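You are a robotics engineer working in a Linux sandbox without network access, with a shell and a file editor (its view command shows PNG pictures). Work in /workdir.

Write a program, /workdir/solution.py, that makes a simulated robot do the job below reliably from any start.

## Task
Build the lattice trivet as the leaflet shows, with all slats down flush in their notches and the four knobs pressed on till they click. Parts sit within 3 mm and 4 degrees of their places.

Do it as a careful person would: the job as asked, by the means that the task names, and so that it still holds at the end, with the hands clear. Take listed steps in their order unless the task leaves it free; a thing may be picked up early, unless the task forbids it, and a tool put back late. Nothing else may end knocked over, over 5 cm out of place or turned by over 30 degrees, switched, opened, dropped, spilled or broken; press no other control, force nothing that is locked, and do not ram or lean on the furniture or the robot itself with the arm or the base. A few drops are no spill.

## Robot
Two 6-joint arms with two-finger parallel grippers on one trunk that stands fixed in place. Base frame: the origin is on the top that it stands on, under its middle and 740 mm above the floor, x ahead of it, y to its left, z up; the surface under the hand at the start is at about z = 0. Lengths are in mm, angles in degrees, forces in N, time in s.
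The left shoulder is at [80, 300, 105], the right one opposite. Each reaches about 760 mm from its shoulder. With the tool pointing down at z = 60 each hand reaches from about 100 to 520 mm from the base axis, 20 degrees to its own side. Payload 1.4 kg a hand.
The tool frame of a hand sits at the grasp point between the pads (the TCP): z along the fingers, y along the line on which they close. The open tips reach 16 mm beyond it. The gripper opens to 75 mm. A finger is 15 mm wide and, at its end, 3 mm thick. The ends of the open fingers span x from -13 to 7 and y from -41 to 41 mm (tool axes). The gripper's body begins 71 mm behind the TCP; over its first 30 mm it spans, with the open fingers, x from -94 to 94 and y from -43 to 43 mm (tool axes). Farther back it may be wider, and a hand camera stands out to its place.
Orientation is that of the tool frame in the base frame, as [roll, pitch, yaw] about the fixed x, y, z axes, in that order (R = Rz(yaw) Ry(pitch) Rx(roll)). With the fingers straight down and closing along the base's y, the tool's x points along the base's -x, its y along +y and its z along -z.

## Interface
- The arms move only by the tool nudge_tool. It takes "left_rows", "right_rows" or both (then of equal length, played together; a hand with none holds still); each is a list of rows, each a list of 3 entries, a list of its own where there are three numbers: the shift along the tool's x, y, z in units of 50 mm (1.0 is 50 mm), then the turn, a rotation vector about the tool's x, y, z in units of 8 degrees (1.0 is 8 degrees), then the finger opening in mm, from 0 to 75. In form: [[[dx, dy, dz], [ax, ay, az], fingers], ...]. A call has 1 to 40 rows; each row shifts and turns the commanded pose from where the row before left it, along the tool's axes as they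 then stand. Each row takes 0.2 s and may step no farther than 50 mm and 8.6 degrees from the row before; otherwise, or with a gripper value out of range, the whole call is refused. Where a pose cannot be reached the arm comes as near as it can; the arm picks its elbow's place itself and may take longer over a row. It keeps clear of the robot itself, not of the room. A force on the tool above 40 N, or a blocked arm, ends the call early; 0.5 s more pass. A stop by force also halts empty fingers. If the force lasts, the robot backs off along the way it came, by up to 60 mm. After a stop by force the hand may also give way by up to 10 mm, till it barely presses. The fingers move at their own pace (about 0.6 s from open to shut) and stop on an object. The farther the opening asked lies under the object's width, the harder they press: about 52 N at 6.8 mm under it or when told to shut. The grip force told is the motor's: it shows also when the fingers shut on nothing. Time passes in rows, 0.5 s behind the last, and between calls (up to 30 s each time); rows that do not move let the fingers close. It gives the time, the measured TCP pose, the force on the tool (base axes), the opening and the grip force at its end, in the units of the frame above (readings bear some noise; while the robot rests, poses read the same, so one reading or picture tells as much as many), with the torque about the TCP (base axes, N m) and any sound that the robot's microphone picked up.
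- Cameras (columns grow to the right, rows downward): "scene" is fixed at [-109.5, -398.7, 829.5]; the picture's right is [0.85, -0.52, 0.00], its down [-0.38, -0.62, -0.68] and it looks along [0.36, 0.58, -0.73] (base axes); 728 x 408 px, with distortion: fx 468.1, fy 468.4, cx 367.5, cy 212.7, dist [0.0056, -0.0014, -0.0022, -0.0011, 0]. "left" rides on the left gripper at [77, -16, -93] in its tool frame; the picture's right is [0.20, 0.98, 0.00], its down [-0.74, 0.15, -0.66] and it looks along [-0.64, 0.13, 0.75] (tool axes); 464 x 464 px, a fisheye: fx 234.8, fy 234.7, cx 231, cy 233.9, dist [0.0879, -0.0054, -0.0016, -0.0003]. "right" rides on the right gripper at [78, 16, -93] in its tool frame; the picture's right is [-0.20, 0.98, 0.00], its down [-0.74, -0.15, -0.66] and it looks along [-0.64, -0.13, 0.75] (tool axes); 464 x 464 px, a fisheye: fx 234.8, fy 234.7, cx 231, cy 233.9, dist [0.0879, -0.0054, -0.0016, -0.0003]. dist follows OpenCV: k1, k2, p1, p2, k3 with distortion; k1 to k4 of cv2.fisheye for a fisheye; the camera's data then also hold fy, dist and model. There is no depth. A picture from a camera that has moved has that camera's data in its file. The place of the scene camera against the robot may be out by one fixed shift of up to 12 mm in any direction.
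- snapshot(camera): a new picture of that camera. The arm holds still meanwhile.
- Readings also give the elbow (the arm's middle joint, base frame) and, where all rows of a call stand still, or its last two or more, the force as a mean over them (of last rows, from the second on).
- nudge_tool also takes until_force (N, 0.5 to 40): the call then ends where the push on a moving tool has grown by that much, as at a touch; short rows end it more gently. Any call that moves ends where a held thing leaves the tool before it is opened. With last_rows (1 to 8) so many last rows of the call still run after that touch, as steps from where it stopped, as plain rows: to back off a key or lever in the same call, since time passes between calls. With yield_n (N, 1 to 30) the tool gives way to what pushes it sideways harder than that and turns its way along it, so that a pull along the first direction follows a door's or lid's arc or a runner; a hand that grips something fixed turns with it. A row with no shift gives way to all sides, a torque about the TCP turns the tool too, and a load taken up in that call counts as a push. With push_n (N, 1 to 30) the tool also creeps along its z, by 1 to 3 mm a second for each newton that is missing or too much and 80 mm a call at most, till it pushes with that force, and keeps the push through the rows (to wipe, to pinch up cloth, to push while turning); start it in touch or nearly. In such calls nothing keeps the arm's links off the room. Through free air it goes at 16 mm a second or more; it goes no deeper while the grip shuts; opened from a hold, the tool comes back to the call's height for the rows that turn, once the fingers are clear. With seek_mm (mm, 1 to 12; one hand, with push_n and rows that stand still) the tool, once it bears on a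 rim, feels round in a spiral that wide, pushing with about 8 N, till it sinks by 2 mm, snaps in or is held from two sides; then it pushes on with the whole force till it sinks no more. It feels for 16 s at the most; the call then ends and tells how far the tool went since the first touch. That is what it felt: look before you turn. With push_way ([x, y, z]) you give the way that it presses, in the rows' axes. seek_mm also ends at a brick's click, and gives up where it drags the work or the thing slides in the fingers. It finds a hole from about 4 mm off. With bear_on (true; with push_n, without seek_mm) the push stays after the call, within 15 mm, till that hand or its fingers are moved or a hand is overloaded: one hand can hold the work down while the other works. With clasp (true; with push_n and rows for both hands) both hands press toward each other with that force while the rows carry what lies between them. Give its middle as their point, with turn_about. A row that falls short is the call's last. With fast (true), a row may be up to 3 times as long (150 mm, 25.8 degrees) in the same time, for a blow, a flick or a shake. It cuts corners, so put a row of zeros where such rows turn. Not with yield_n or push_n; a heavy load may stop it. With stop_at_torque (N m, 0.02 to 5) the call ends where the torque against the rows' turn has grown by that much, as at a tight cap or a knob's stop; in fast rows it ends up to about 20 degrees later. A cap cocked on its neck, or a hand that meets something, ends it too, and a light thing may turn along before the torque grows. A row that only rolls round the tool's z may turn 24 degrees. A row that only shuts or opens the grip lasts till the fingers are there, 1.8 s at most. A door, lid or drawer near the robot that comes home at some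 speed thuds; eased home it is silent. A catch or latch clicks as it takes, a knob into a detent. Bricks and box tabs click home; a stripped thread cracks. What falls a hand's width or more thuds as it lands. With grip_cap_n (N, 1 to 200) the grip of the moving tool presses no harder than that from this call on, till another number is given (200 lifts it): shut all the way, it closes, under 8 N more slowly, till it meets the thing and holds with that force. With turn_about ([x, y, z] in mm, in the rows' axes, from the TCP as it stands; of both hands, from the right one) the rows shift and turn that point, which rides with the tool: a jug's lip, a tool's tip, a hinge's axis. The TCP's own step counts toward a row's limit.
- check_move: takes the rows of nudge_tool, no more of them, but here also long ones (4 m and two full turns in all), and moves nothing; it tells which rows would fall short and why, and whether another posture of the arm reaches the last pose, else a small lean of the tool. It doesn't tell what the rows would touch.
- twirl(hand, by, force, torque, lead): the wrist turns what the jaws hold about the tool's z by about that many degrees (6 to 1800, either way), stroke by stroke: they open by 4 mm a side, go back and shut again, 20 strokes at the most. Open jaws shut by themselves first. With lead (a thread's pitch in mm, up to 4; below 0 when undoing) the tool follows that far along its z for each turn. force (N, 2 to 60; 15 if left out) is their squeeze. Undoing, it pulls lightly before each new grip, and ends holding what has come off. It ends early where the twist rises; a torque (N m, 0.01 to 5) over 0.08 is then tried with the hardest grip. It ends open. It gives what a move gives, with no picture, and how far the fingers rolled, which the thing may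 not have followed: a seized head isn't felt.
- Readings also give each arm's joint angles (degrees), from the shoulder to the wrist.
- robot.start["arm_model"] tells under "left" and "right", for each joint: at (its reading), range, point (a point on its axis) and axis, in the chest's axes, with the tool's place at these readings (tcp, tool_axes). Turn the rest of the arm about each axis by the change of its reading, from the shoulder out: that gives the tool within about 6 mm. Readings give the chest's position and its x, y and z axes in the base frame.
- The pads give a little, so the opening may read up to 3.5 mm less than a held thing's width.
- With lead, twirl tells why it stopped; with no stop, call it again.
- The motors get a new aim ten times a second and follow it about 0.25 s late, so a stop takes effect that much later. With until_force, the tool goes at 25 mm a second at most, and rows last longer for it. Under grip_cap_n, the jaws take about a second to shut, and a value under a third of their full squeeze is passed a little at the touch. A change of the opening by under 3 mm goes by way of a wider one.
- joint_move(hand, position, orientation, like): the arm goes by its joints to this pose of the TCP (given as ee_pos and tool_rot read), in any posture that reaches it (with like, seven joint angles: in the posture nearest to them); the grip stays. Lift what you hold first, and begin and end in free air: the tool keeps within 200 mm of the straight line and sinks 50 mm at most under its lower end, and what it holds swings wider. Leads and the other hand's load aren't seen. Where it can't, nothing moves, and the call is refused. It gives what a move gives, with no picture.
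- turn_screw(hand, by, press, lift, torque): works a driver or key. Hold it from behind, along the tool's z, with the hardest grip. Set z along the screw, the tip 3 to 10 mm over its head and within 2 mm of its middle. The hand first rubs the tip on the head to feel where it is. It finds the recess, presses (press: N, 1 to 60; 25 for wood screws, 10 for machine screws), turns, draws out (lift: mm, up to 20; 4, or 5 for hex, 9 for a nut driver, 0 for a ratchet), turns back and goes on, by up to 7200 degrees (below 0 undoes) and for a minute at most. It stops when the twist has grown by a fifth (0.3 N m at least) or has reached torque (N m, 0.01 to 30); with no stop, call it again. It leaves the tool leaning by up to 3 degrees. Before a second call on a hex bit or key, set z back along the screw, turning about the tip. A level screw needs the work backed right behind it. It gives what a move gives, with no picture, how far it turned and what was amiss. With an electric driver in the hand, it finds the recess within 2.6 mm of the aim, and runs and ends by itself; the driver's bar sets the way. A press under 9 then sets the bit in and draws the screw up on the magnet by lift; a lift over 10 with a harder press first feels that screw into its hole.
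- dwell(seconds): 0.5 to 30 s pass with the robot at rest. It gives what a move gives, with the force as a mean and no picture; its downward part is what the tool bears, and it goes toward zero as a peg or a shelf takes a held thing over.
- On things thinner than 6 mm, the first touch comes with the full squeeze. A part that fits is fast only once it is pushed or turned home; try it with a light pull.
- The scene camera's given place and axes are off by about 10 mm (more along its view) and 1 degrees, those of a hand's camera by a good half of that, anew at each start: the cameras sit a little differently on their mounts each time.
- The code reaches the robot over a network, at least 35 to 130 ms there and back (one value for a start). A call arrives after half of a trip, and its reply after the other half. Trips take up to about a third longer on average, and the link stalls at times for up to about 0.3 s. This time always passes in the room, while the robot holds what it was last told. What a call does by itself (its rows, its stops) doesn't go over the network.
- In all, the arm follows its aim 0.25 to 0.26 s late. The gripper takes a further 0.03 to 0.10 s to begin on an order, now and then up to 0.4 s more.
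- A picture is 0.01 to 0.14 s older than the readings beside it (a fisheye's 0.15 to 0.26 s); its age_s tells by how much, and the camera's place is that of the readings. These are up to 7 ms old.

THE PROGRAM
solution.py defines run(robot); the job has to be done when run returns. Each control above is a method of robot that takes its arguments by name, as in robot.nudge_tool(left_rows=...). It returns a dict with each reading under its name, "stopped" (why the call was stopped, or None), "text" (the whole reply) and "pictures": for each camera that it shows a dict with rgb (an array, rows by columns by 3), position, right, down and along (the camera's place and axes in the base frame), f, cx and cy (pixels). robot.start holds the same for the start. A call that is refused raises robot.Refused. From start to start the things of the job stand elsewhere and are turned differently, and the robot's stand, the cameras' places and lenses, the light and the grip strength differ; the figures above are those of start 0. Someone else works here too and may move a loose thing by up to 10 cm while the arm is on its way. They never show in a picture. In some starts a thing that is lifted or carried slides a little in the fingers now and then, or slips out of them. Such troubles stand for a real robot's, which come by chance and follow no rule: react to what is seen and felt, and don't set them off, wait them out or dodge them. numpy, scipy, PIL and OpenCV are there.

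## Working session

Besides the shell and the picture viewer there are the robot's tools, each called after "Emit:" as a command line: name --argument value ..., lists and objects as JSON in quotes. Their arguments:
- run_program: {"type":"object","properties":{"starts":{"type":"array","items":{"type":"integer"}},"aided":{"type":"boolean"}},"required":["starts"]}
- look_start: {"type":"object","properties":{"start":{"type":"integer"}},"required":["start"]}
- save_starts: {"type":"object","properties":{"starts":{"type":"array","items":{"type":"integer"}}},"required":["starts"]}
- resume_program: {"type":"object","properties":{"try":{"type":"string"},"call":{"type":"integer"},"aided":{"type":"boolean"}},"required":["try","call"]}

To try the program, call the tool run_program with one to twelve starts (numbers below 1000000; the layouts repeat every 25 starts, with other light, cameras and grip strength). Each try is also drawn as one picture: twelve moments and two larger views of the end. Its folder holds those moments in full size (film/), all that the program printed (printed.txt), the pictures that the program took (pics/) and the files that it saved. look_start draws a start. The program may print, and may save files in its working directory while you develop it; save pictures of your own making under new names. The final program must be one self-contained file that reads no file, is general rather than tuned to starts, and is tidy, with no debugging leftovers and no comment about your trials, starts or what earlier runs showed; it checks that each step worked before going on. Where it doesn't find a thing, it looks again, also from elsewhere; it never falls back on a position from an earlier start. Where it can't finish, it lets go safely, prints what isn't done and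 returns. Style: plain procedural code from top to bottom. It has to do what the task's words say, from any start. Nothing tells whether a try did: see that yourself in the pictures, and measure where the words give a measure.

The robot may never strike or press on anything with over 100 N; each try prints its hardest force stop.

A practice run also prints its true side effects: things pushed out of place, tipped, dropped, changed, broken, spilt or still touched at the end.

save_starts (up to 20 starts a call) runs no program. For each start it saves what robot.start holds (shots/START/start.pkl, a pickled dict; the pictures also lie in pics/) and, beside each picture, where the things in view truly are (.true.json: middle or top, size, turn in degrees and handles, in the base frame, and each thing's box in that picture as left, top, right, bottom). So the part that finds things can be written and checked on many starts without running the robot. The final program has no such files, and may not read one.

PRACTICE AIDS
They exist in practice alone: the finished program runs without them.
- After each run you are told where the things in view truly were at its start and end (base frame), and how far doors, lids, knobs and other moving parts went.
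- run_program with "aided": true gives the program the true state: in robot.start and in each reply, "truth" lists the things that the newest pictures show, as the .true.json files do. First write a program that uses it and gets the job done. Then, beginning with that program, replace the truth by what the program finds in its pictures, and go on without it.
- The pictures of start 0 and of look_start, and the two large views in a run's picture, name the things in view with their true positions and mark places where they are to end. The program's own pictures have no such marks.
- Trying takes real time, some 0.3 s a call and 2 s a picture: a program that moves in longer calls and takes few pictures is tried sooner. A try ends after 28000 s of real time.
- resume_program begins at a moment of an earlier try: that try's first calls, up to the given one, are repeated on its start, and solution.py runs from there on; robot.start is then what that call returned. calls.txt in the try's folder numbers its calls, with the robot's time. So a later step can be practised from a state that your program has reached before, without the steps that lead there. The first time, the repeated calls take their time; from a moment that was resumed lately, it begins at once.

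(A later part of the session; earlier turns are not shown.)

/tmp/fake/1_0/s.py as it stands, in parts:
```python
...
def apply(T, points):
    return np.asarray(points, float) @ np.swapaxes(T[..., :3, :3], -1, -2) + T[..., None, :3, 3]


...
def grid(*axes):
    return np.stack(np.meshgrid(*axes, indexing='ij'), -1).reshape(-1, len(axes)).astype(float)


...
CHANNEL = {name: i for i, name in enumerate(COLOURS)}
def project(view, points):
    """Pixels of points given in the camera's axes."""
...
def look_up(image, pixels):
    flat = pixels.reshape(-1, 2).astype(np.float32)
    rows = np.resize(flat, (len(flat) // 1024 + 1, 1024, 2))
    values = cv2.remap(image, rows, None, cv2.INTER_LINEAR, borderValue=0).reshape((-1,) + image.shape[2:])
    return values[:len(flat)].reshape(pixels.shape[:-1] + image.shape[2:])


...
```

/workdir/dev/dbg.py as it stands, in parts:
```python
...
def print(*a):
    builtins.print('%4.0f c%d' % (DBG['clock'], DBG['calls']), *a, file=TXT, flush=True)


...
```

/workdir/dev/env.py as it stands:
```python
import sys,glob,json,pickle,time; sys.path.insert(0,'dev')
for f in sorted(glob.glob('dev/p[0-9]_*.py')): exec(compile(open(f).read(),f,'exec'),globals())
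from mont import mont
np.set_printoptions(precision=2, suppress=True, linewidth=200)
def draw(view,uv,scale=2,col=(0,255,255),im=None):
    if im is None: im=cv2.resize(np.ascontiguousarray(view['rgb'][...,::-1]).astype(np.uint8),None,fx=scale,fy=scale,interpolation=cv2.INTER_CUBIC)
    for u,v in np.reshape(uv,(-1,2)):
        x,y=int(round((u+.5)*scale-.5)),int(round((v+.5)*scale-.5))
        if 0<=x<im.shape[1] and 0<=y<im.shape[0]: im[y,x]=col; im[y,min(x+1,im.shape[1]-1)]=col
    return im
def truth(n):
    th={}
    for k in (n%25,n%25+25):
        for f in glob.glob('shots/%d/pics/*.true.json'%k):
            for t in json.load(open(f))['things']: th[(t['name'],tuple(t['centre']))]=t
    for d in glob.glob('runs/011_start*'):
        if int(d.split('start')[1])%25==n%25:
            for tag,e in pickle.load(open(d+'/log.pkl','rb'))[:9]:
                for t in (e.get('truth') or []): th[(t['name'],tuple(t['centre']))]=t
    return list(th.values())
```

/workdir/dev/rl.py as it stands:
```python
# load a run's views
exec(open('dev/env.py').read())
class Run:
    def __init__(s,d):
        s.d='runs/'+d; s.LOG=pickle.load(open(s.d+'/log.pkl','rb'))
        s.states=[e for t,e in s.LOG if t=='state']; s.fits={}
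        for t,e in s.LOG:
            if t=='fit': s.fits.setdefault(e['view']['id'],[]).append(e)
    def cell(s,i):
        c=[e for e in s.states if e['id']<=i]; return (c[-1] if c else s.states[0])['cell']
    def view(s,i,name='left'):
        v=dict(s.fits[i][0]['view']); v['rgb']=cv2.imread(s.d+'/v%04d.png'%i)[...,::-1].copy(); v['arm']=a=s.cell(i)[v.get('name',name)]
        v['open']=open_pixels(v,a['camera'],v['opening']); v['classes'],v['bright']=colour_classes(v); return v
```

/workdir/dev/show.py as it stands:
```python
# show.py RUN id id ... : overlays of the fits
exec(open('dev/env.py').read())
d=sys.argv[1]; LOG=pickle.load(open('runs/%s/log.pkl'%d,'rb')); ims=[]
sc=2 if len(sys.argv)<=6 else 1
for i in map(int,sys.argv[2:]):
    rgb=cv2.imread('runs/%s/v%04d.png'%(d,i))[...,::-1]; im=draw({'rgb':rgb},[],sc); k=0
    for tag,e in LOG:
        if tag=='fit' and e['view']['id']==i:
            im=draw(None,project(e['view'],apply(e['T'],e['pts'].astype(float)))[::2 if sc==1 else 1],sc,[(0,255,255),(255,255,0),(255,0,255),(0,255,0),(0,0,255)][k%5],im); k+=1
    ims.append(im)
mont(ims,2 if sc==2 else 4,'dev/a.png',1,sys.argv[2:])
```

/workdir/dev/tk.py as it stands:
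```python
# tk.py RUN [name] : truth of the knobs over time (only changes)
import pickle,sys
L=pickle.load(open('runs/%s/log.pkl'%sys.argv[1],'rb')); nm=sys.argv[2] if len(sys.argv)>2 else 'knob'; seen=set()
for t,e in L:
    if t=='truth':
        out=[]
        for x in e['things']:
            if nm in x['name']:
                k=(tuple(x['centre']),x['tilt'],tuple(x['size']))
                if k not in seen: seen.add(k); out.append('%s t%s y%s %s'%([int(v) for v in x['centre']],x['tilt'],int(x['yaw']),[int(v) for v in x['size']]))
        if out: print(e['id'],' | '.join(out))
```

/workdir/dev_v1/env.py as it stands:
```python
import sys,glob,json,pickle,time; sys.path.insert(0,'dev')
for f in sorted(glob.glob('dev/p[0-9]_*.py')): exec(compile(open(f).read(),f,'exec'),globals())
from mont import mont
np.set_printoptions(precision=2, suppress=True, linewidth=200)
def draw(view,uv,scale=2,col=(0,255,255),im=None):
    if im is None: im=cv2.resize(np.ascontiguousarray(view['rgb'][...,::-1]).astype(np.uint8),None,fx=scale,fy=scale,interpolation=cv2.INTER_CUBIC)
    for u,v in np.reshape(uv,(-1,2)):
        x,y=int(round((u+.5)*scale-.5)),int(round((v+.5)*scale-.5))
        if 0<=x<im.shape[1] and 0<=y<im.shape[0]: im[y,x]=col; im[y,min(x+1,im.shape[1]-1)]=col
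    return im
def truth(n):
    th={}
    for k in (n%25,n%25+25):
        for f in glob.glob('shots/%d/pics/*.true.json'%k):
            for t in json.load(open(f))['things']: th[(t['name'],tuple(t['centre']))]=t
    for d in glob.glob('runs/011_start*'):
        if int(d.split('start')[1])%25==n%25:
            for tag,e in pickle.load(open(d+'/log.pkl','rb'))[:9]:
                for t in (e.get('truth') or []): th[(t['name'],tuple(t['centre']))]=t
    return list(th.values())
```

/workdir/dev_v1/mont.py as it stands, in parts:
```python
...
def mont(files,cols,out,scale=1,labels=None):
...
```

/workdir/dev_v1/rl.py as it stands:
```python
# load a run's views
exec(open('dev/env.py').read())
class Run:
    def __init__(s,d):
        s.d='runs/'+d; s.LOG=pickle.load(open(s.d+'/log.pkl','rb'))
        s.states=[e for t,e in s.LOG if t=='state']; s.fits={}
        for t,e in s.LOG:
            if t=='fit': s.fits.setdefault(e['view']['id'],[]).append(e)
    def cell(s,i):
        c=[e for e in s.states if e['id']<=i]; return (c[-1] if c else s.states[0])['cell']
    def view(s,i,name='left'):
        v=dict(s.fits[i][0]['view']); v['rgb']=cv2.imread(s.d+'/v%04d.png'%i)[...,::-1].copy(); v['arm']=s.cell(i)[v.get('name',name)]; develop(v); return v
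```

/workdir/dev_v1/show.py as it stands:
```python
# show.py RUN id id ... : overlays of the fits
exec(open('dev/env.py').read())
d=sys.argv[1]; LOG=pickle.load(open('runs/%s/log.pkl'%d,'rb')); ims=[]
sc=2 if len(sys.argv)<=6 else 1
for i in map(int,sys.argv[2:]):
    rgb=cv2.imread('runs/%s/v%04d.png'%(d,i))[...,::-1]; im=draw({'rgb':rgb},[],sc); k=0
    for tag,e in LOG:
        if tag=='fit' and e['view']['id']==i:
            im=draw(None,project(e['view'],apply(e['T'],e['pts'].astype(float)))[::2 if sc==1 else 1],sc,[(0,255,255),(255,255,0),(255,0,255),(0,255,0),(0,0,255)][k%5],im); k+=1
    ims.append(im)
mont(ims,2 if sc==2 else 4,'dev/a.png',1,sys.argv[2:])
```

```bash
cd /workdir; ls runs/015_start21/film | head -20; sed -n 172,180p runs/015_start21/calls.txt | cut -c1-200; python3 dev/tk.py 015_start21 long | tail -12 | cut -c1-250; python3 dev/show.py 015_start21 169 171 178 181
```

```text
00_0s.png
01_27s.png
02_73s.png
03_107s.png
04_147s.png
05_188s.png
06_276s.png
07_348s.png
08_440s.png
09_554s.png
10_773s.png
11_880s.png
172 348.4 s nudge_tool
173 349.8 s nudge_tool
174 352.6 s nudge_tool
175 352.7 s check_move
176 359.0 s nudge_tool
177 359.7 s joint_move
178 359.8 s snapshot
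179 360.3 s check_move
180 363.0 s nudge_tool
214 [212, 45, 43] t1 y164 [250, 12, 20]
216 [210, 48, 44] t1 y163 [250, 12, 20]
218 [210, 45, 43] t1 y163 [250, 12, 20]
220 [211, 46, 44] t1 y163 [250, 12, 20]
223 [211, 46, 33] t1 y163 [250, 12, 20] | [285, 103, 18] t0 y73 [250, 12, 20]
225 [212, 45, 46] t1 y163 [250, 12, 20] | [251, 113, 18] t0 y73 [250, 12, 20]
227 [211, 46, 43] t1 y163 [250, 12, 20]
232 [211, 46, 47] t1 y163 [250, 12, 20]
240 [254, 343, 60] t1 y-165 [250, 12, 20]
247 [255, 343, 10] t0 y-165 [250, 12, 20]
371 [285, 105, 18] t0 y73 [250, 12, 20] | [250, 115, 18] t0 y73 [250, 12, 20] | [215, 125, 18] t0 y73 [250, 12, 20]
374 [282, 111, 18] t0 y73 [250, 12, 20] | [248, 121, 18] t0 y73 [250, 12, 20] | [213, 131, 18] t0 y73 [250, 12, 20]
```

View /workdir/dev/a.png

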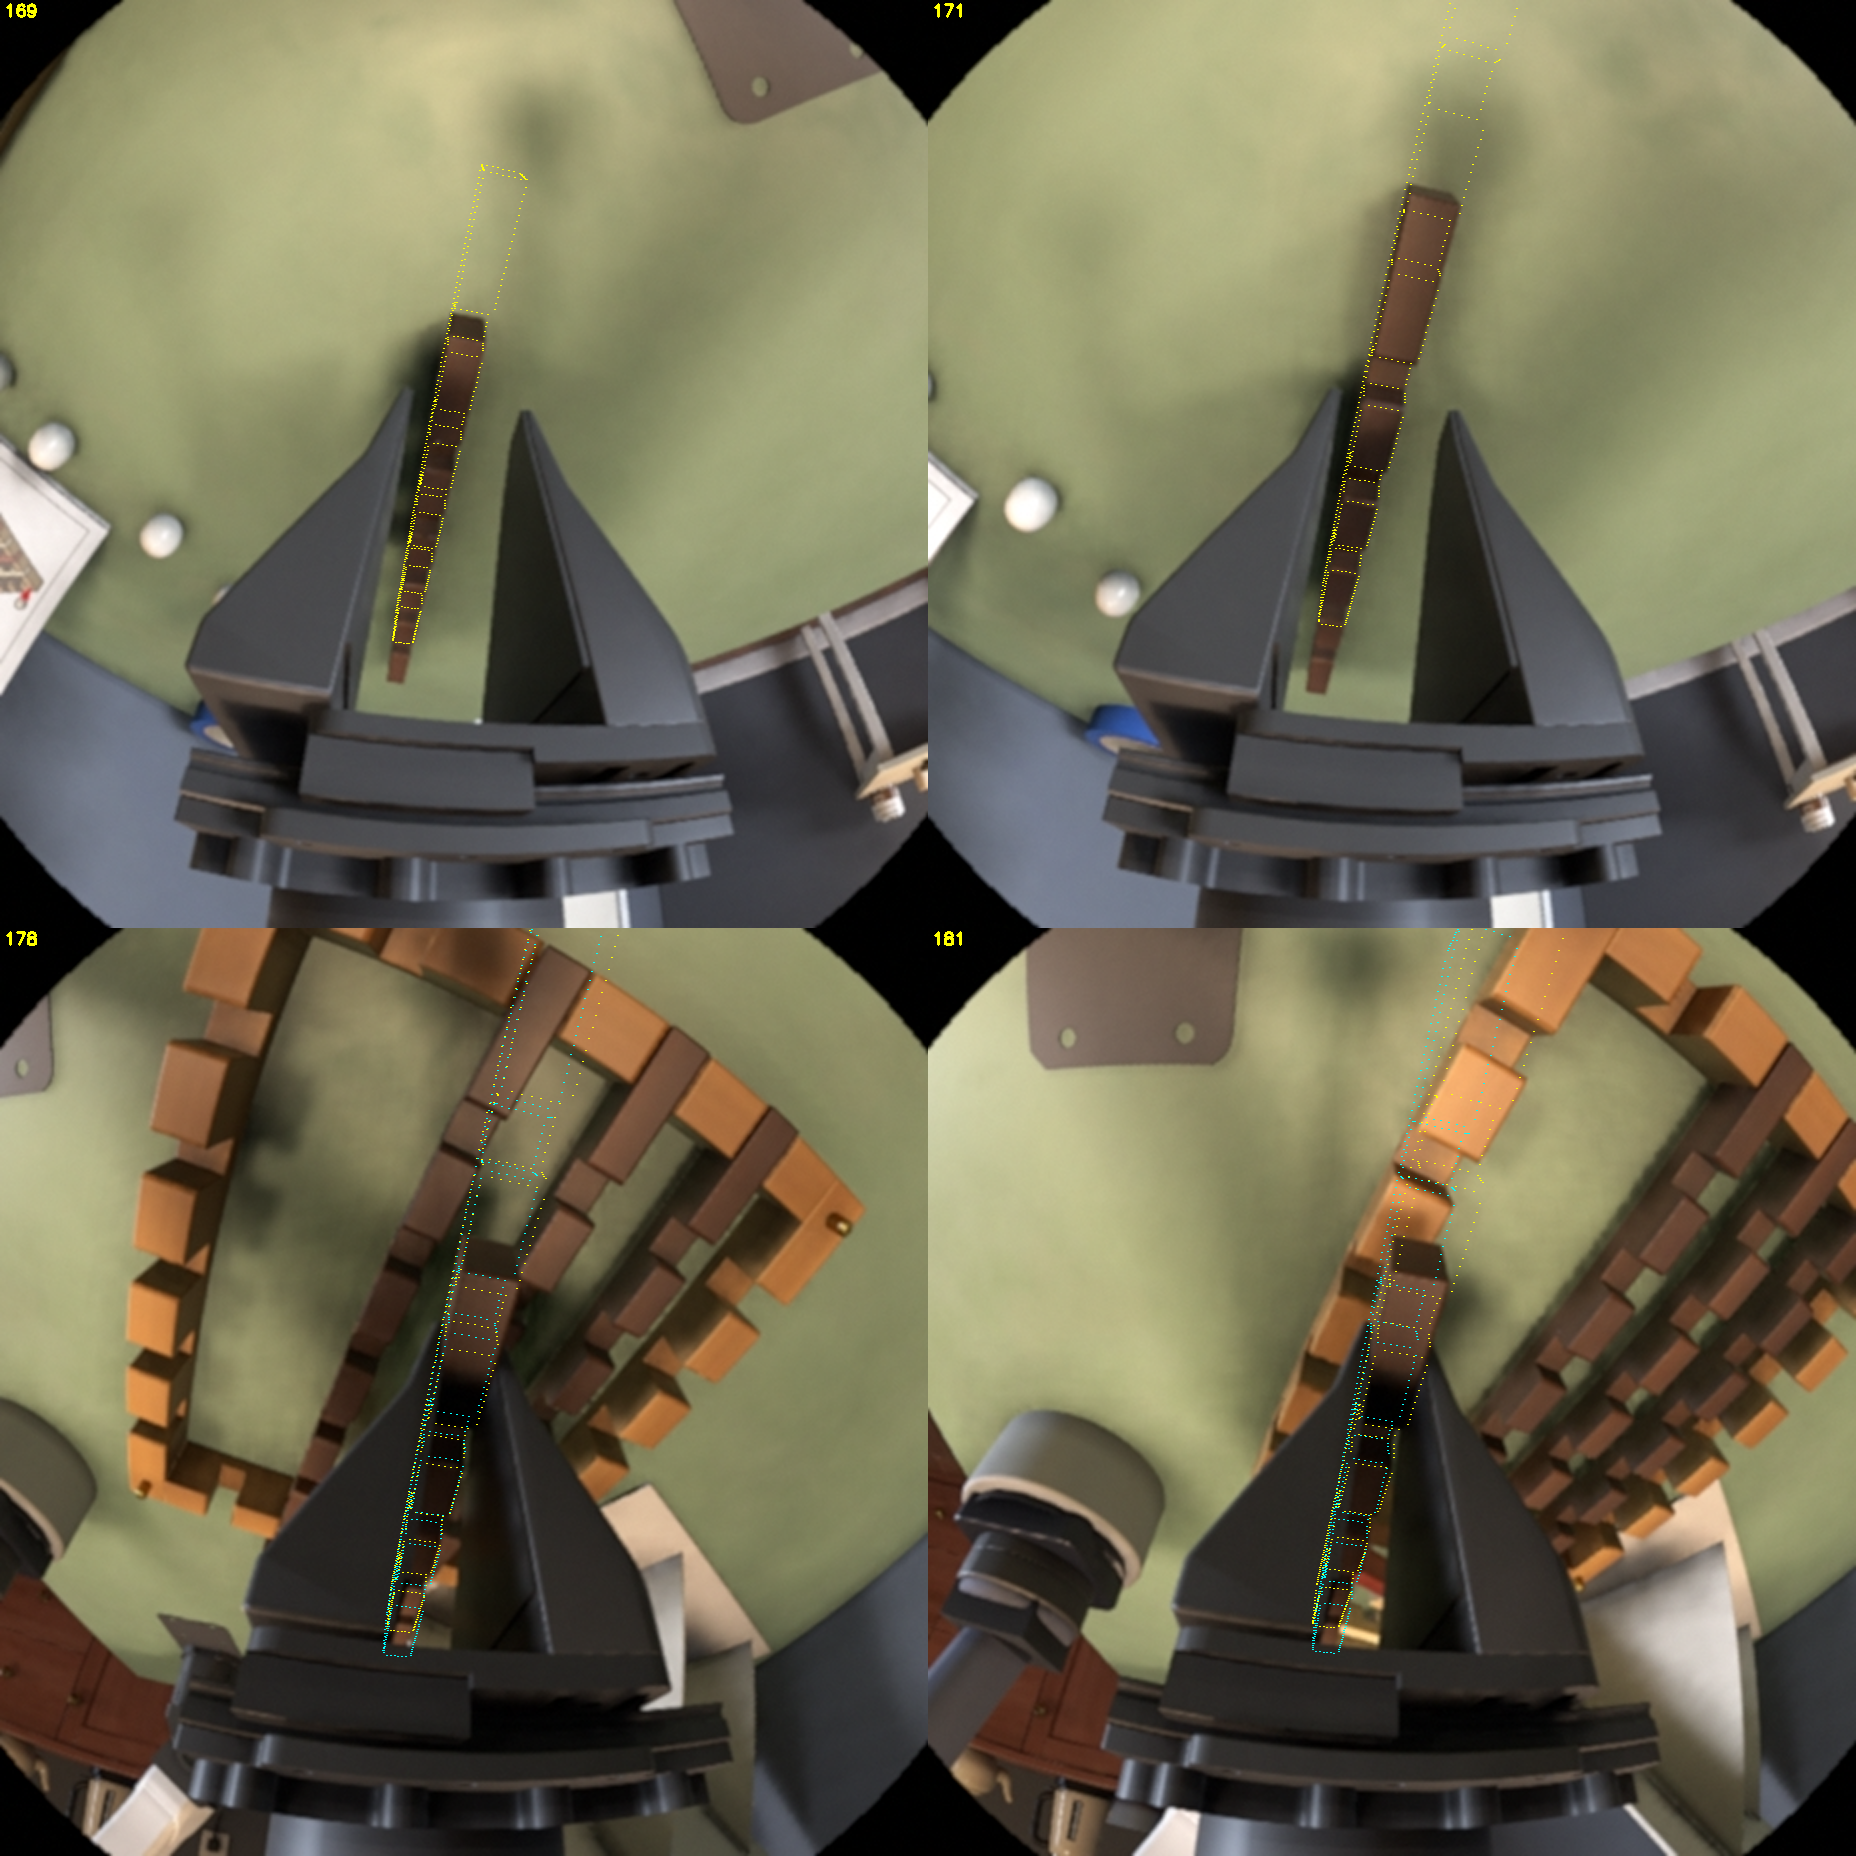

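```bash
cd /workdir; export OMP_NUM_THREADS=1 OPENBLAS_NUM_THREADS=1; grep -A0 ' c169 \| c171 ' runs/015_start21/log.txt | cut -c1-140; cat > dev/t35.py <<'E'
exec(open('dev/rl.py').read())
R=Run('015_start21')
for t,e in R.LOG:
    if t=='truth' and e['id'] in (166,169,171): print(e['id'],[([int(v) for v in x['centre']],int(x['yaw']),x['tilt']) for x in e['things'] if 'long' in x['name']])
ims=[]
for i in (169,171):
    v=R.view(i); e=R.fits[i][0]; print(v['pose']@e['T0'][:,3],v['pose']@e['T'][:,3]); T=e['T']
    x=np.arange(-200,260,10); px=project(v,apply(T,grid(x,[-2,0,2],[20]))).reshape(-1,3,2)
    print(look_up(v['classes'][...,CHANNEL['long']],px).mean(1).round(1)); print(look_up(v['open'],px).mean(1).round(1))
    ims.append((v['classes']@np.array([[60, 90, 60], [255, 255, 255], [0, 255, 255], [0, 128, 255], [255, 0, 0], [0, 0, 255]],np.float32)).astype(np.uint8))
ims.append(cv2.imread('runs/015_start21/m0166.png')); ims.append(cv2.imread('runs/015_start21/m0169.png'))
mont(ims,4,'dev/a.png',1)
E
python3 dev/t35.py
```

```text
 341 c169    parts l(222,452,45)0.54 p(295,-80,7)0.64 p(258,-175,0)0.55 p(245,-128,0)0.49 r(310,-32,178)0.78 k(390,305,0)1.21 k(392,428,0)1.
 341 c169 PLAN long left (222,452,45) x-19/l0 cost 11 True cpu 0.0
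 341 c169       fit v169 n523 hits 184 share 0.42 [-1.32 -0.24 -0.73  0.06  0.02 -0.25]
 341 c169       colour long 0.60 seen 0.77
--
 345 c171       fit v171 n523 hits 160 share 0.38 [-2.41  0.23  1.49  0.06 -0.19 -0.29]
 345 c171       colour long 0.76 seen 0.70
166 [([286, 502, 10], -134, 0), ([350, 123, 18], 88, 0), ([314, 124, 18], 88, 0), ([278, 125, 18], 88, 0)]
169 [([286, 502, 10], -134, 0), ([350, 123, 18], 88, 0), ([314, 124, 18], 88, 0), ([278, 125, 18], 88, 0)]
171 [([286, 502, 10], -134, 0), ([350, 123, 18], 88, 0), ([314, 124, 18], 88, 0), ([278, 125, 18], 88, 0)]
[249.95 479.37  -0.     1.  ] [249.21 478.24  -0.73   1.  ]
[0.  0.  0.  0.  0.  0.  0.  0.  0.  0.  0.  0.  0.2 0.9 0.9 0.9 1.  0.9 0.9 0.9 0.9 0.4 0.9 0.9 0.9 0.9 0.9 0.9 0.  0.  0.  0.  0.  0.  0.  0.  0.  0.  0.  0.  0.  0.  0.  0.  0.  0. ]
[0.  0.  0.  0.8 1.  1.  1.  1.  1.  1.  1.  1.  1.  1.  1.  1.  1.  1.  1.  1.  1.  1.  1.  1.  1.  1.  1.  1.  0.  0.  0.  0.  0.  0.  0.  0.  0.  0.  0.  0.  0.  0.  0.  0.  0.  0. ]
[233.69 460.65  -0.72   1.  ] [231.86 459.06   0.78   1.  ]
[0.  0.  0.  0.  0.  0.  0.  0.  0.  0.  0.  0.  0.  0.  0.  0.2 0.8 0.9 0.9 0.9 0.9 0.9 0.9 0.9 0.8 1.  1.  0.8 1.  1.  1.  0.  0.  0.  0.  0.  0.  0.  0.  0.  0.  0.  0.  0.  0.  0. ]
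[0. 0. 0. 0. 0. 0. 0. 0. 0. 0. 0. 1. 1. 1. 1. 1. 1. 1. 1. 1. 1. 1. 1. 1. 1. 1. 1. 1. 1. 1. 1. 0. 0. 0. 0. 0. 0. 0. 0. 0. 0. 0. 0. 0. 0. 0.]
```

View /workdir/dev/a.png

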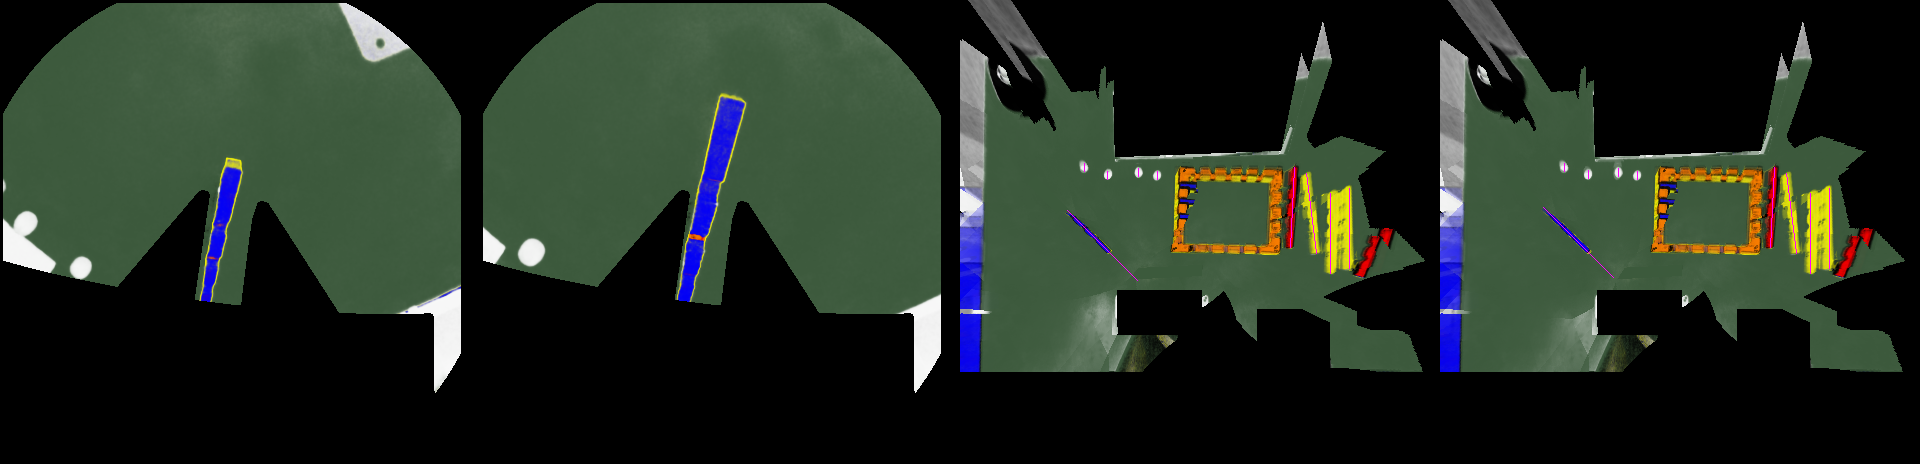

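```bash
cd /workdir; export OMP_NUM_THREADS=1 OPENBLAS_NUM_THREADS=1; sed -n '/ c134 BUILT/,/ c146 FAILED/p' runs/015_start23/log.txt | cut -c1-170; python3 dev/tk.py 015_start23 long | head -3 | cut -c1-250; echo; sed -n '/ c31 KNOWN/,/ c41 /p' runs/015_start2/log.txt | cut -c1-170;  python3 dev/tk.py 015_start2 long | head -4 | cut -c1-250; python3 dev/show.py 015_start23 137 144; cp dev/a.png dev/b.png; python3 dev/show.py 015_start2 34 36; python3 -c "
import cv2,numpy as np
a,b=cv2.imread('dev/b.png'),cv2.imread('dev/a.png'); cv2.imwrite('dev/a.png',cv2.resize(np.vstack([a,b]),None,fx=.7,fy=.7,interpolation=cv2.INTER_AREA))"
```

```text
 269 c134 BUILT long
 269 c134 PLAN long left (622,272,48) x-99/l-28 cost 64 False cpu 0.1
 274 c136    move 12 z71 miss [ 0.97 -0.25  3.27 -0.31 -0.66 -0.1 ] F [-0.9, 0.2, 0.5] w 28.3
 274 c137    parts l(622,270,48)0.52 p(210,28,135)0.93 p(140,30,135)0.90 p(188,-68,138)0.78 r(205,80,132)0.96 r(148,-148,152)0.77 k(552,292,0)1.07 k(498,270,0)1.03 k(578,
 274 c137 PLAN long left (622,270,48) x-99/l-28 cost 62 False cpu 0.1
 274 c137       fit v137 n483 hits 69 share 0.31 [0.41 0.38 1.67 0.02 0.01 0.48]
 274 c137       colour long 0.66 seen 0.45
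 274 c137    parts l(602,250,48)0.45 p(210,28,135)0.93 p(140,30,135)0.90 p(188,-68,138)0.78 r(205,80,132)0.96 r(148,-148,152)0.77 k(552,292,0)1.07 k(498,270,0)1.03 k(578,
 274 c137 take TROUBLE what looked like a long part is none
 274 c137 long part: what looked like a long part is none
 279 c139    parts l(602,250,48)0.46 p(210,28,135)0.93 p(140,30,135)0.90 p(188,-68,138)0.78 r(205,80,132)0.96 r(148,-148,152)0.77 k(552,292,0)1.04 k(578,340,0)1.01 k(655,
 279 c139 PLAN long left (602,250,48) x-100/l-4 cost 62 False cpu 0.1
 284 c141    move 8 z71 miss [-3.81  0.78 -3.89  0.03  0.98  0.04] F [-1.8, 0.8, -0.6] w 28.5
 284 c142    parts l(605,250,48)0.50 p(210,28,135)0.93 p(140,30,135)0.90 p(188,-68,138)0.78 r(205,80,132)0.96 r(148,-148,152)0.77 k(552,292,0)1.04 k(578,340,0)1.01 k(655,
 284 c142 PLAN long left (605,250,48) x-100/l-4 cost 61 False cpu 0.1
 284 c142       fit v142 n494 hits 91 share 0.55 [-0.82  2.14 -1.04  0.19 -0.12  0.82]
 284 c142       colour long 0.68 seen 0.45
 288 c143    move 6 z46 miss [ 0.22  1.24  2.66 -0.06 -0.3   0.06] F [-9.7, 1.3, -2.6] w 28.5
 288 c144       fit v144 n502 hits 137 share 0.39 [ 2.    0.45 -1.56  0.29 -0.13  0.08]
 288 c144       colour long 0.68 seen 0.63
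 292 c145    move 7 z18 miss [-3.71  0.65 -0.51 -0.    1.06 -0.29] F [1.2, 0.1, 0.9] w 28.5
 293 c146 pick_up TROUBLE a pose is out of reach
 293 c146 take TROUBLE a pose is out of reach
 293 c146 long part: a pose is out of reach
 293 c146 long part: a pose is out of reach
 293 c146 FAILED long
7 [477, 452, 10] t0 y-131 [250, 12, 20] | [507, 408, 10] t0 y-138 [250, 12, 20] | [581, 409, 10] t0 y-135 [250, 12, 20] | [622, 269, 10] t0 y-133 [250, 12, 20]
43 [361, 156, 55] t2 y-140 [250, 12, 20]
45 [359, 155, 41] t2 y-140 [250, 12, 20]

  52 c31 KNOWN left [-0.01  0.22 -1.05 -2.14 -0.32 -0.67 -0.24  0.25 -0.02] cam [ 1.27  5.34  2.56 -0.12  0.01 -0.3 ] frame (357,180,48) leaflet (564,94,-36) cpu 17.4
  52 c31 PLAN long left (410,490,45) x-19/l0 cost 8 True cpu 0.0
  72 c33    move 21 z72 miss [-0.55  1.13  2.57  0.31 -0.18  0.33] F [-2.0, -0.7, 0.1] w 28.4
  72 c34    parts l(410,488,45)0.74 l(495,460,60)0.61 l(538,410,45)0.52 l(592,385,45)0.52 p(192,0,135)0.79 p(155,-20,140)0.77 p(228,10,140)0.71 r(258,52,138)0.96 r(142,-1
  72 c34 PLAN long left (410,488,45) x-19/l0 cost 3 True cpu 0.0
  72 c34       fit v34 n521 hits 412 share 0.80 [ 0.31  0.14 -1.13  0.49  0.14  0.32]
  72 c34       colour long 0.73 seen 1.00
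  77 c35    move 4 z46 miss [-1.96 -0.64  0.59  0.    0.06 -0.07] F [-2.5, -0.4, -0.2] w 28.4
  77 c36       fit v36 n516 hits 0 share 0.00 [ 0.  0.  0.  0. -0. -0.]
  77 c36       colour long 0.00 seen 0.70
  77 c36 take TROUBLE the long part has gone
  77 c36 long part: the long part has gone
  79 c37    KEYS {'right_mean force': '[-0.28, -0.52, -0.09]', 'left_mean force': '[-2.25, -1.38, -0.71]'}
  81 c38    move 3 z70 miss [-2.37 -1.26 -3.76 -0.29  0.48 -0.08] F [-0.3, -0.3, -0.9] w 44.5
  81 c39    parts l(498,462,60)0.58 l(592,385,45)0.51 l(538,410,45)0.51 p(192,0,135)0.79 p(155,-20,140)0.77 p(228,10,140)0.71 r(258,52,138)0.96 r(142,-112,120)0.95 k(542,
  81 c39 PLAN long left (498,462,60) x-18/l-10 cost 15 True cpu 0.0
  85 c41    move 7 z72 miss [ 1.8  -0.35  2.35  0.23 -0.47 -0.01] F [3.1, 1.1, 2.1] w 27.6
7 [398, 487, 10] t0 y-134 [250, 12, 20] | [481, 457, 10] t0 y-121 [250, 12, 20] | [521, 406, 10] t0 y-137 [250, 12, 20] | [583, 384, 10] t0 y-137 [250, 12, 20]
36 [473, 526, 10] t0 y-133 [250, 12, 20]
51 [384, 148, 61] t0 y-131 [250, 12, 20]
53 [385, 143, 43] t2 y-131 [250, 12, 20]
```

View /workdir/dev/a.png

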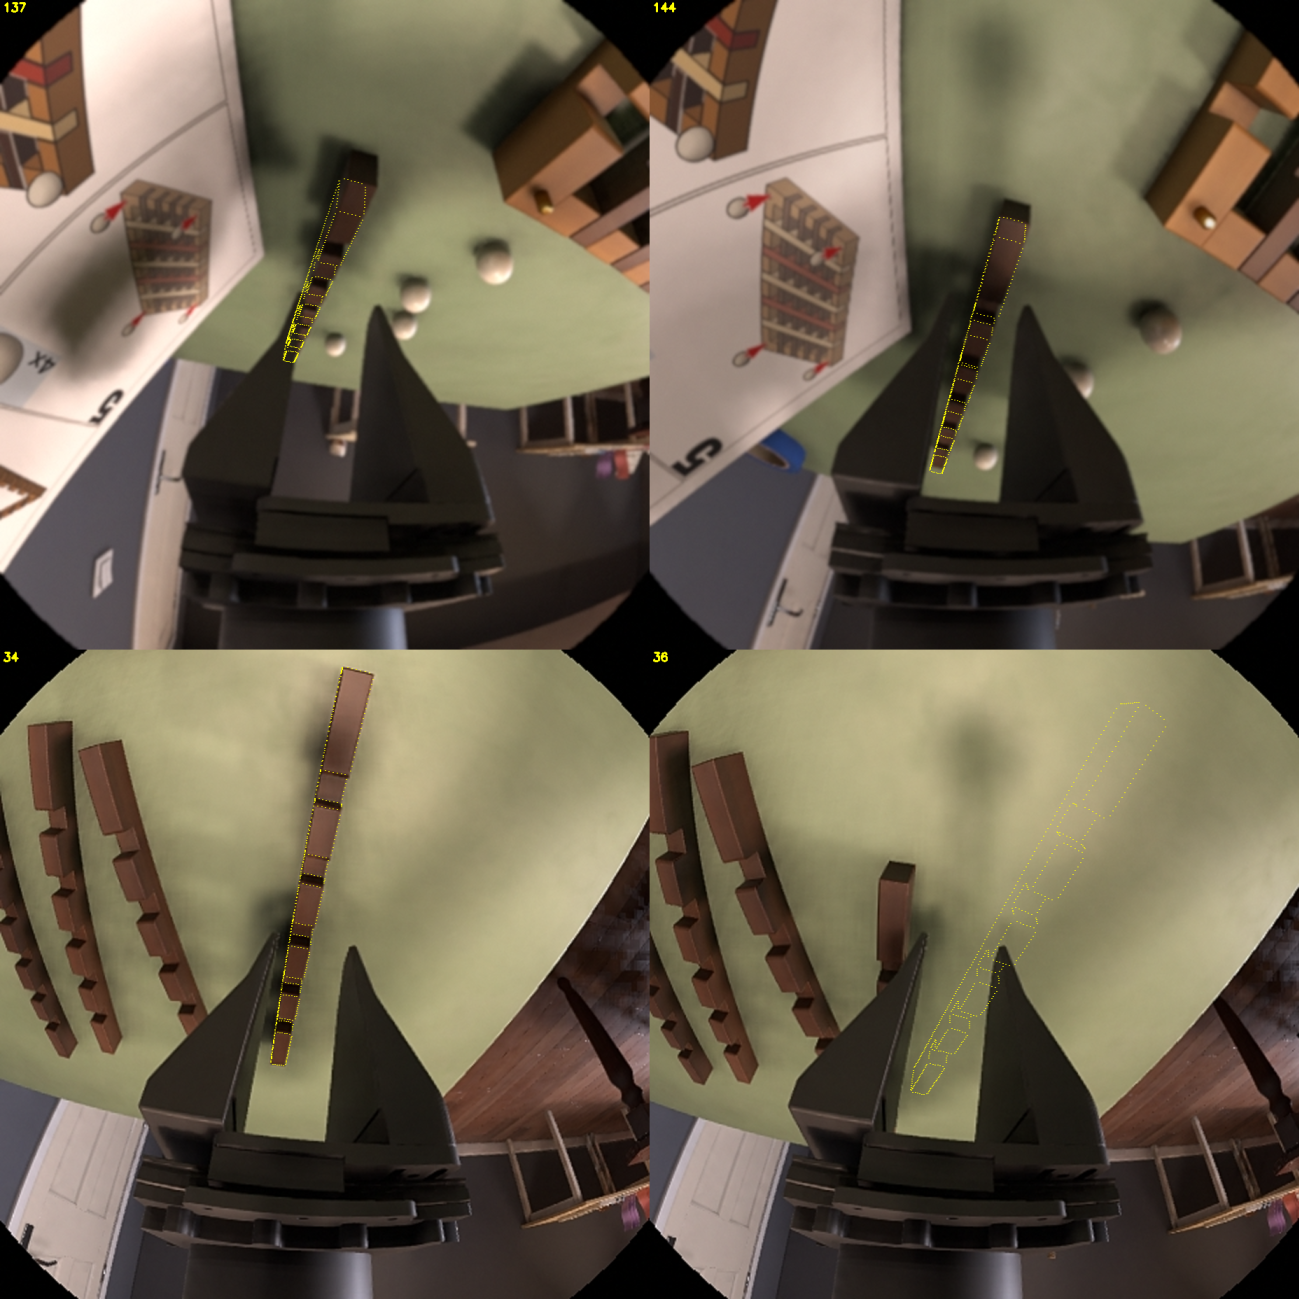

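```bash
cd /workdir; export OMP_NUM_THREADS=1 OPENBLAS_NUM_THREADS=1; grep -h -B2 'check:' runs/015_start*/log.txt | grep -v '   parts\|   move' | cut -c1-260 | awk '{k=$3 $4 $5; if(k!=p)print; p=k}' | head -30; grep -c 'check:' runs/015_start*/log.txt | tr '\n' ' '; python3 - <<'E'
exec(open('dev/rl.py').read())
R=Run('015_start2'); print(R.cell(400)['left']['range'].T, R.cell(400)['left']['point'])
E
sed -n '/ c71 BUILT/,/ c123 KNOWN/p' runs/015_start8/log.txt | grep 'parts\|PLAN' | cut -c1-130;  python3 dev/tk.py 015_start8 long | head -8 | cut -c1-250; sed -n '/ c275 BUILT/,/ c292 red/p' runs/015_start8/log.txt | grep -v '   move' | cut -c1-150
```

```text
 304 c151 knob part: there is no free spot on the table
 304 c151 FAILED knob
 304 c152    check: : the arm would meet the robot's body; short by 5.0 mm and 0.0 degrees; no clear posture reaches the last pose from here; it does with the tool turned by [3.0, 15.0, -1.0] degrees about the base axes)
 304 c152    KEYS {'left hand would fall short': "row 18, 19 (row 18: the arm would meet the robot's body; short by 5.0 mm and 0.0"}
 304 c153    check: : the arm would meet the robot's body; short by 4.0 mm and 0.0 degrees; no clear posture reaches the last pose from here; it does with the tool turned by [3.0, 15.0, -1.0] degrees about the base axes)
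--
 732 c399 PLACED knob None
 732 c399 PLAN knob left (105,210,-24) x0/l5 cost 32 True cpu 2.0
 732 c400    check: left hand would fall short: row 15, 16, 17 (row 15: the arm would meet the robot's body; short by 10.0 mm and 1.0 degrees; no clear posture reaches the last pose from here)
 732 c400    KEYS {'left hand would fall short': "row 15, 16, 17 (row 15: the arm would meet the robot's body; short by 10.0 mm an"}
 732 c401    check: left hand would fall short: row 18, 19, 20, 21, 22, 23, 24, 25, 26 (row 18: the arm would meet the robot's body; short by 7.0 mm and 0.0 degrees; no clear posture reaches the last pose from here)
--
 293 c146 long part: a pose is out of reach
 293 c146 FAILED long
 293 c147    check:  the arm would meet the robot's body; short by 7.0 mm and 0.0 degrees; no clear posture reaches the last pose from here; it does with the tool turned by [-9.0, 12.0, -1.0] degrees about the base axes)
 293 c147    KEYS {'left hand would fall short': "row 32, 33, 34 (row 32: the arm would meet the robot's body; short by 7.0 mm and"}
 293 c148    check:  the arm would meet the robot's body; short by 7.0 mm and 0.0 degrees; no clear posture reaches the last pose from here; it does with the tool turned by [-9.0, 12.0, -1.0] degrees about the base axes)
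--
 166 c84 knob part: there is no free spot on the table
 166 c84 FAILED knob
 166 c85    check:  the arm would meet the robot's body; short by 7.0 mm and 0.0 degrees; no clear posture reaches the last pose from here; it does with the tool turned by [-12.0, 10.0, 0.0] degrees about the base axes)
 166 c85    KEYS {'left hand would fall short': "row 22, 23, 24, 25, 26 (row 22: the arm would meet the robot's body; short by 7."}
 166 c86    check:  the arm would meet the robot's body; short by 7.0 mm and 0.0 degrees; no clear posture reaches the last pose from here; it does with the tool turned by [-12.0, 10.0, 0.0] degrees about the base axes)
--
 355 c168 FAILED knob
 355 c168 PLAN knob left (90,55,-66) x0/l0 cost 4 True cpu 0.2
 355 c169    check: : the arm would meet the robot's body; short by 5.0 mm and 0.0 degrees; no clear posture reaches the last pose from here; it does with the tool turned by [-6.0, 14.0, 0.0] degrees about the base axes)
 355 c169    KEYS {'left hand would fall short': "row 16 (row 16: the arm would meet the robot's body; short by 5.0 mm and 0.0 deg"}
 355 c170    check: : the arm would meet the robot's body; short by 5.0 mm and 0.0 degrees; no clear posture reaches the last pose from here; it does with the tool turned by [-6.0, 14.0, 0.0] degrees about the base axes)
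--
runs/015_start0/log.txt:0 runs/015_start1/log.txt:0 runs/015_start10/log.txt:0 runs/015_start13/log.txt:8 runs/015_start2/log.txt:8 runs/015_start20/log.txt:0 runs/015_start21/log.txt:0 runs/015_start23/log.txt:8 runs/015_start3/log.txt:8 runs/015_start5/log.txt:0 runs/015_start7/log.txt:48 runs/015_start8/log.txt:0 [[-148.  -88.    2.  -88.    2. -118.]
 [ 173.  118.  175.   88.  178.  118.]] [[ 60.1  300.    64.1 ]
 [ 80.12 300.   105.  ]
 [ 80.08 300.   369.03]
 [325.09 300.   429.  ]
 [399.05 300.   468.51]
 [434.39 300.   429.  ]]
 153 c71 PLAN long left (345,472,92) x-19/l0 cost 8 True cpu 0.0
 162 c74    parts l(345,472,92)0.70 p(282,-38,178)0.59 p(292,-122,175)0.46 r(225,8,175)0.96 r(280,-205,178)0.45 k(430,380,0)1.16 k
 162 c74 PLAN long left (345,472,92) x-19/l0 cost 5 True cpu 0.0
 211 c99    parts p(282,-38,178)0.59 p(292,-122,175)0.46 r(225,8,175)0.96 r(280,-205,178)0.45 k(430,380,0)1.16 k(425,310,0)1.15 k(
 252 c123    parts l(198,475,80)0.54 p(278,-30,0)0.69 p(292,-78,2)0.49 p(298,-120,178)0.47 r(225,10,178)0.87 r(285,-202,178)0.57 k
7 [177, 462, 10] t0 y-99 [250, 12, 20] | [237, 465, 10] t0 y-89 [250, 12, 20] | [280, 475, 10] t0 y-87 [250, 12, 20] | [326, 471, 10] t0 y-88 [250, 12, 20]
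43 [305, 172, 58] t1 y84 [250, 12, 20]
45 [308, 172, 41] t0 y84 [250, 12, 20]
48 [307, 172, 18] t1 y84 [250, 12, 20]
51 [308, 172, 18] t0 y84 [250, 12, 20]
63 [271, 174, 59] t1 y84 [250, 12, 20]
65 [271, 176, 43] t1 y84 [250, 12, 20]
68 [272, 175, 18] t0 y84 [250, 12, 20]
 540 c275 BUILT red
 540 c275 PLAN red right (280,-198,-3) x0/l4 cost 39 False cpu 0.1
 563 c292       fit v280 n166 hits 148 share 0.89 [ 0.41 -0.54  0.21 -0.53  0.43 -0.03]
 563 c292       fit v283 n2589 hits 1035 share 0.78 [  1.23 -11.28  -0.33  -4.5   -0.18  -5.08]
 563 c292 survey TROUBLE the right camera does not show the frame
 563 c292 red part: the right camera does not show the frame
```

```bash
cd /workdir; cat dev/t34.py; echo ----; cat dev/t32.py | head -30
```

```text
__name__='y'; exec(open('dev/t33.py').read().replace("__name__='x'; ","").replace('A=13,','A=13.1,'))
ims=[];names=[]
for d in sorted(glob.glob('runs/015_start*')):
    R=Run(d[5:]); tr={e['id']:e['things'] for t,e in R.LOG if t=='truth'}
    for i,es in R.fits.items():
        if len(es)>=4 and len(es[0]['pts'])==72 and es[0]['view']['opening']<30:
            v=R.view(i); fr=max([e for e in es if len(e['pts'])>100],key=lambda e:e['hits']); W=v['pose']@es[0]['T']
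            ks=[x for x in tr.get(i,[]) if 'knob' in x['name'] and x['centre'][2]>35]
            if not ks: continue
            k=min(ks,key=lambda x:norm(np.array(x['centre'][:2])-W[:2,3]))
            if k['centre'][2]>48 or k['tilt']>10 or norm(np.array(k['centre'][:2])-W[:2,3])>25: continue
            P=min([fr['T']@level(x,y,0,28) for x,y in PINS],key=lambda P:norm(P[:3,3]-es[0]['T'][:3,3]))
            tool=inv(v['arm']['camera']); P=P@level(0,0,yaw_of(inv(P)@tool))
            z=k['centre'][2]-39; eye=inv(P)[:3,3]; c=(inv(P)@es[0]['T'])[:3,3]+[0,0,11]; c=eye+(c-eye)*(eye[2]-10-z)/(eye[2]-c[2]); T0=P@pose(c-[0,0,10])
            T,h,s=fit_outline(v,lambda e:egg(e)[:2],T0,[3,1,.01,.001,.001,.001])
            H=v['arm']['camera']@T; tips=apply(inv(T)@tool,[[7,0,16],[-3.9,0,16]])[:,2]
            print(d[14:],i,'z',z,'tilt',k['tilt'],'off',(inv(P)@T)[:2,3],'h %d s %.2f'%(h,s),'ring in tool',apply(H,[[0,0,9]])[0],'tips',tips,'w',v['opening'])
            if z<2: T=P@pose([0,0,z])
            pts,ways,N=egg(inv(T)[:3,3]); px,nm,_=pixels_and_normals(v,T,pts,ways)
            c=px.mean(0).astype(int); h_=32; sc=6; im=draw(v,px,sc); ims.append(im[(c[1]-h_)*sc:(c[1]+h_)*sc,(c[0]-h_)*sc:(c[0]+h_)*sc]); names.append('%s:%d z%d'%(d[14:],i,z))
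o=sorted(range(len(ims)),key=lambda j:int(names[j].split('z')[1]))[:20]
mont([ims[j] for j in o],5,'dev/a.png',1,[names[j] for j in o])
----
exec(open('dev/rl.py').read())
for d in sorted(glob.glob('runs/015_start*')):
    R=Run(d[5:]); out=[]; fr=[]
    for i,es in R.fits.items():
        e=es[0]
        if len(es)==1 and 100<len(e['pts'])<900 and 20<e['view']['opening']<40 and e['share']>.6:
            W=e['view']['pose']@e['T']; eye=e['view']['pose'][:3,3]
            near=apply(W,[[np.clip(apply(inv(W),[eye])[0,0],-100,100),0,0]])[0]
            if eye[2]<165: out.append('(%.0f,%.0f)%.1f'%(*near[:2],near[2]))
        e=es[-1]
        if len(es)==4 and len(es[0]['pts'])==72 and e['share']>.6:
            W=e['view']['pose']@e['T']; k=(e['view']['pose']@es[0]['T'])[:3,3]; p=min(apply(W,np.c_[PINS,[0]*4]),key=lambda p:norm(p[:2]-k[:2])); fr.append(p)
    fr=np.array(fr); print(d[9:],' '.join(out))
    if len(fr):
        for key in {tuple((p[:2]/100).round()) for p in fr}:
            m=np.array([tuple((p[:2]/100).round())==key for p in fr]); print('      pin',fr[m,:2].mean(0).round(),'z %.1f +- %.1f n%d'%(fr[m,2].mean(),fr[m,2].std(),m.sum()))
```

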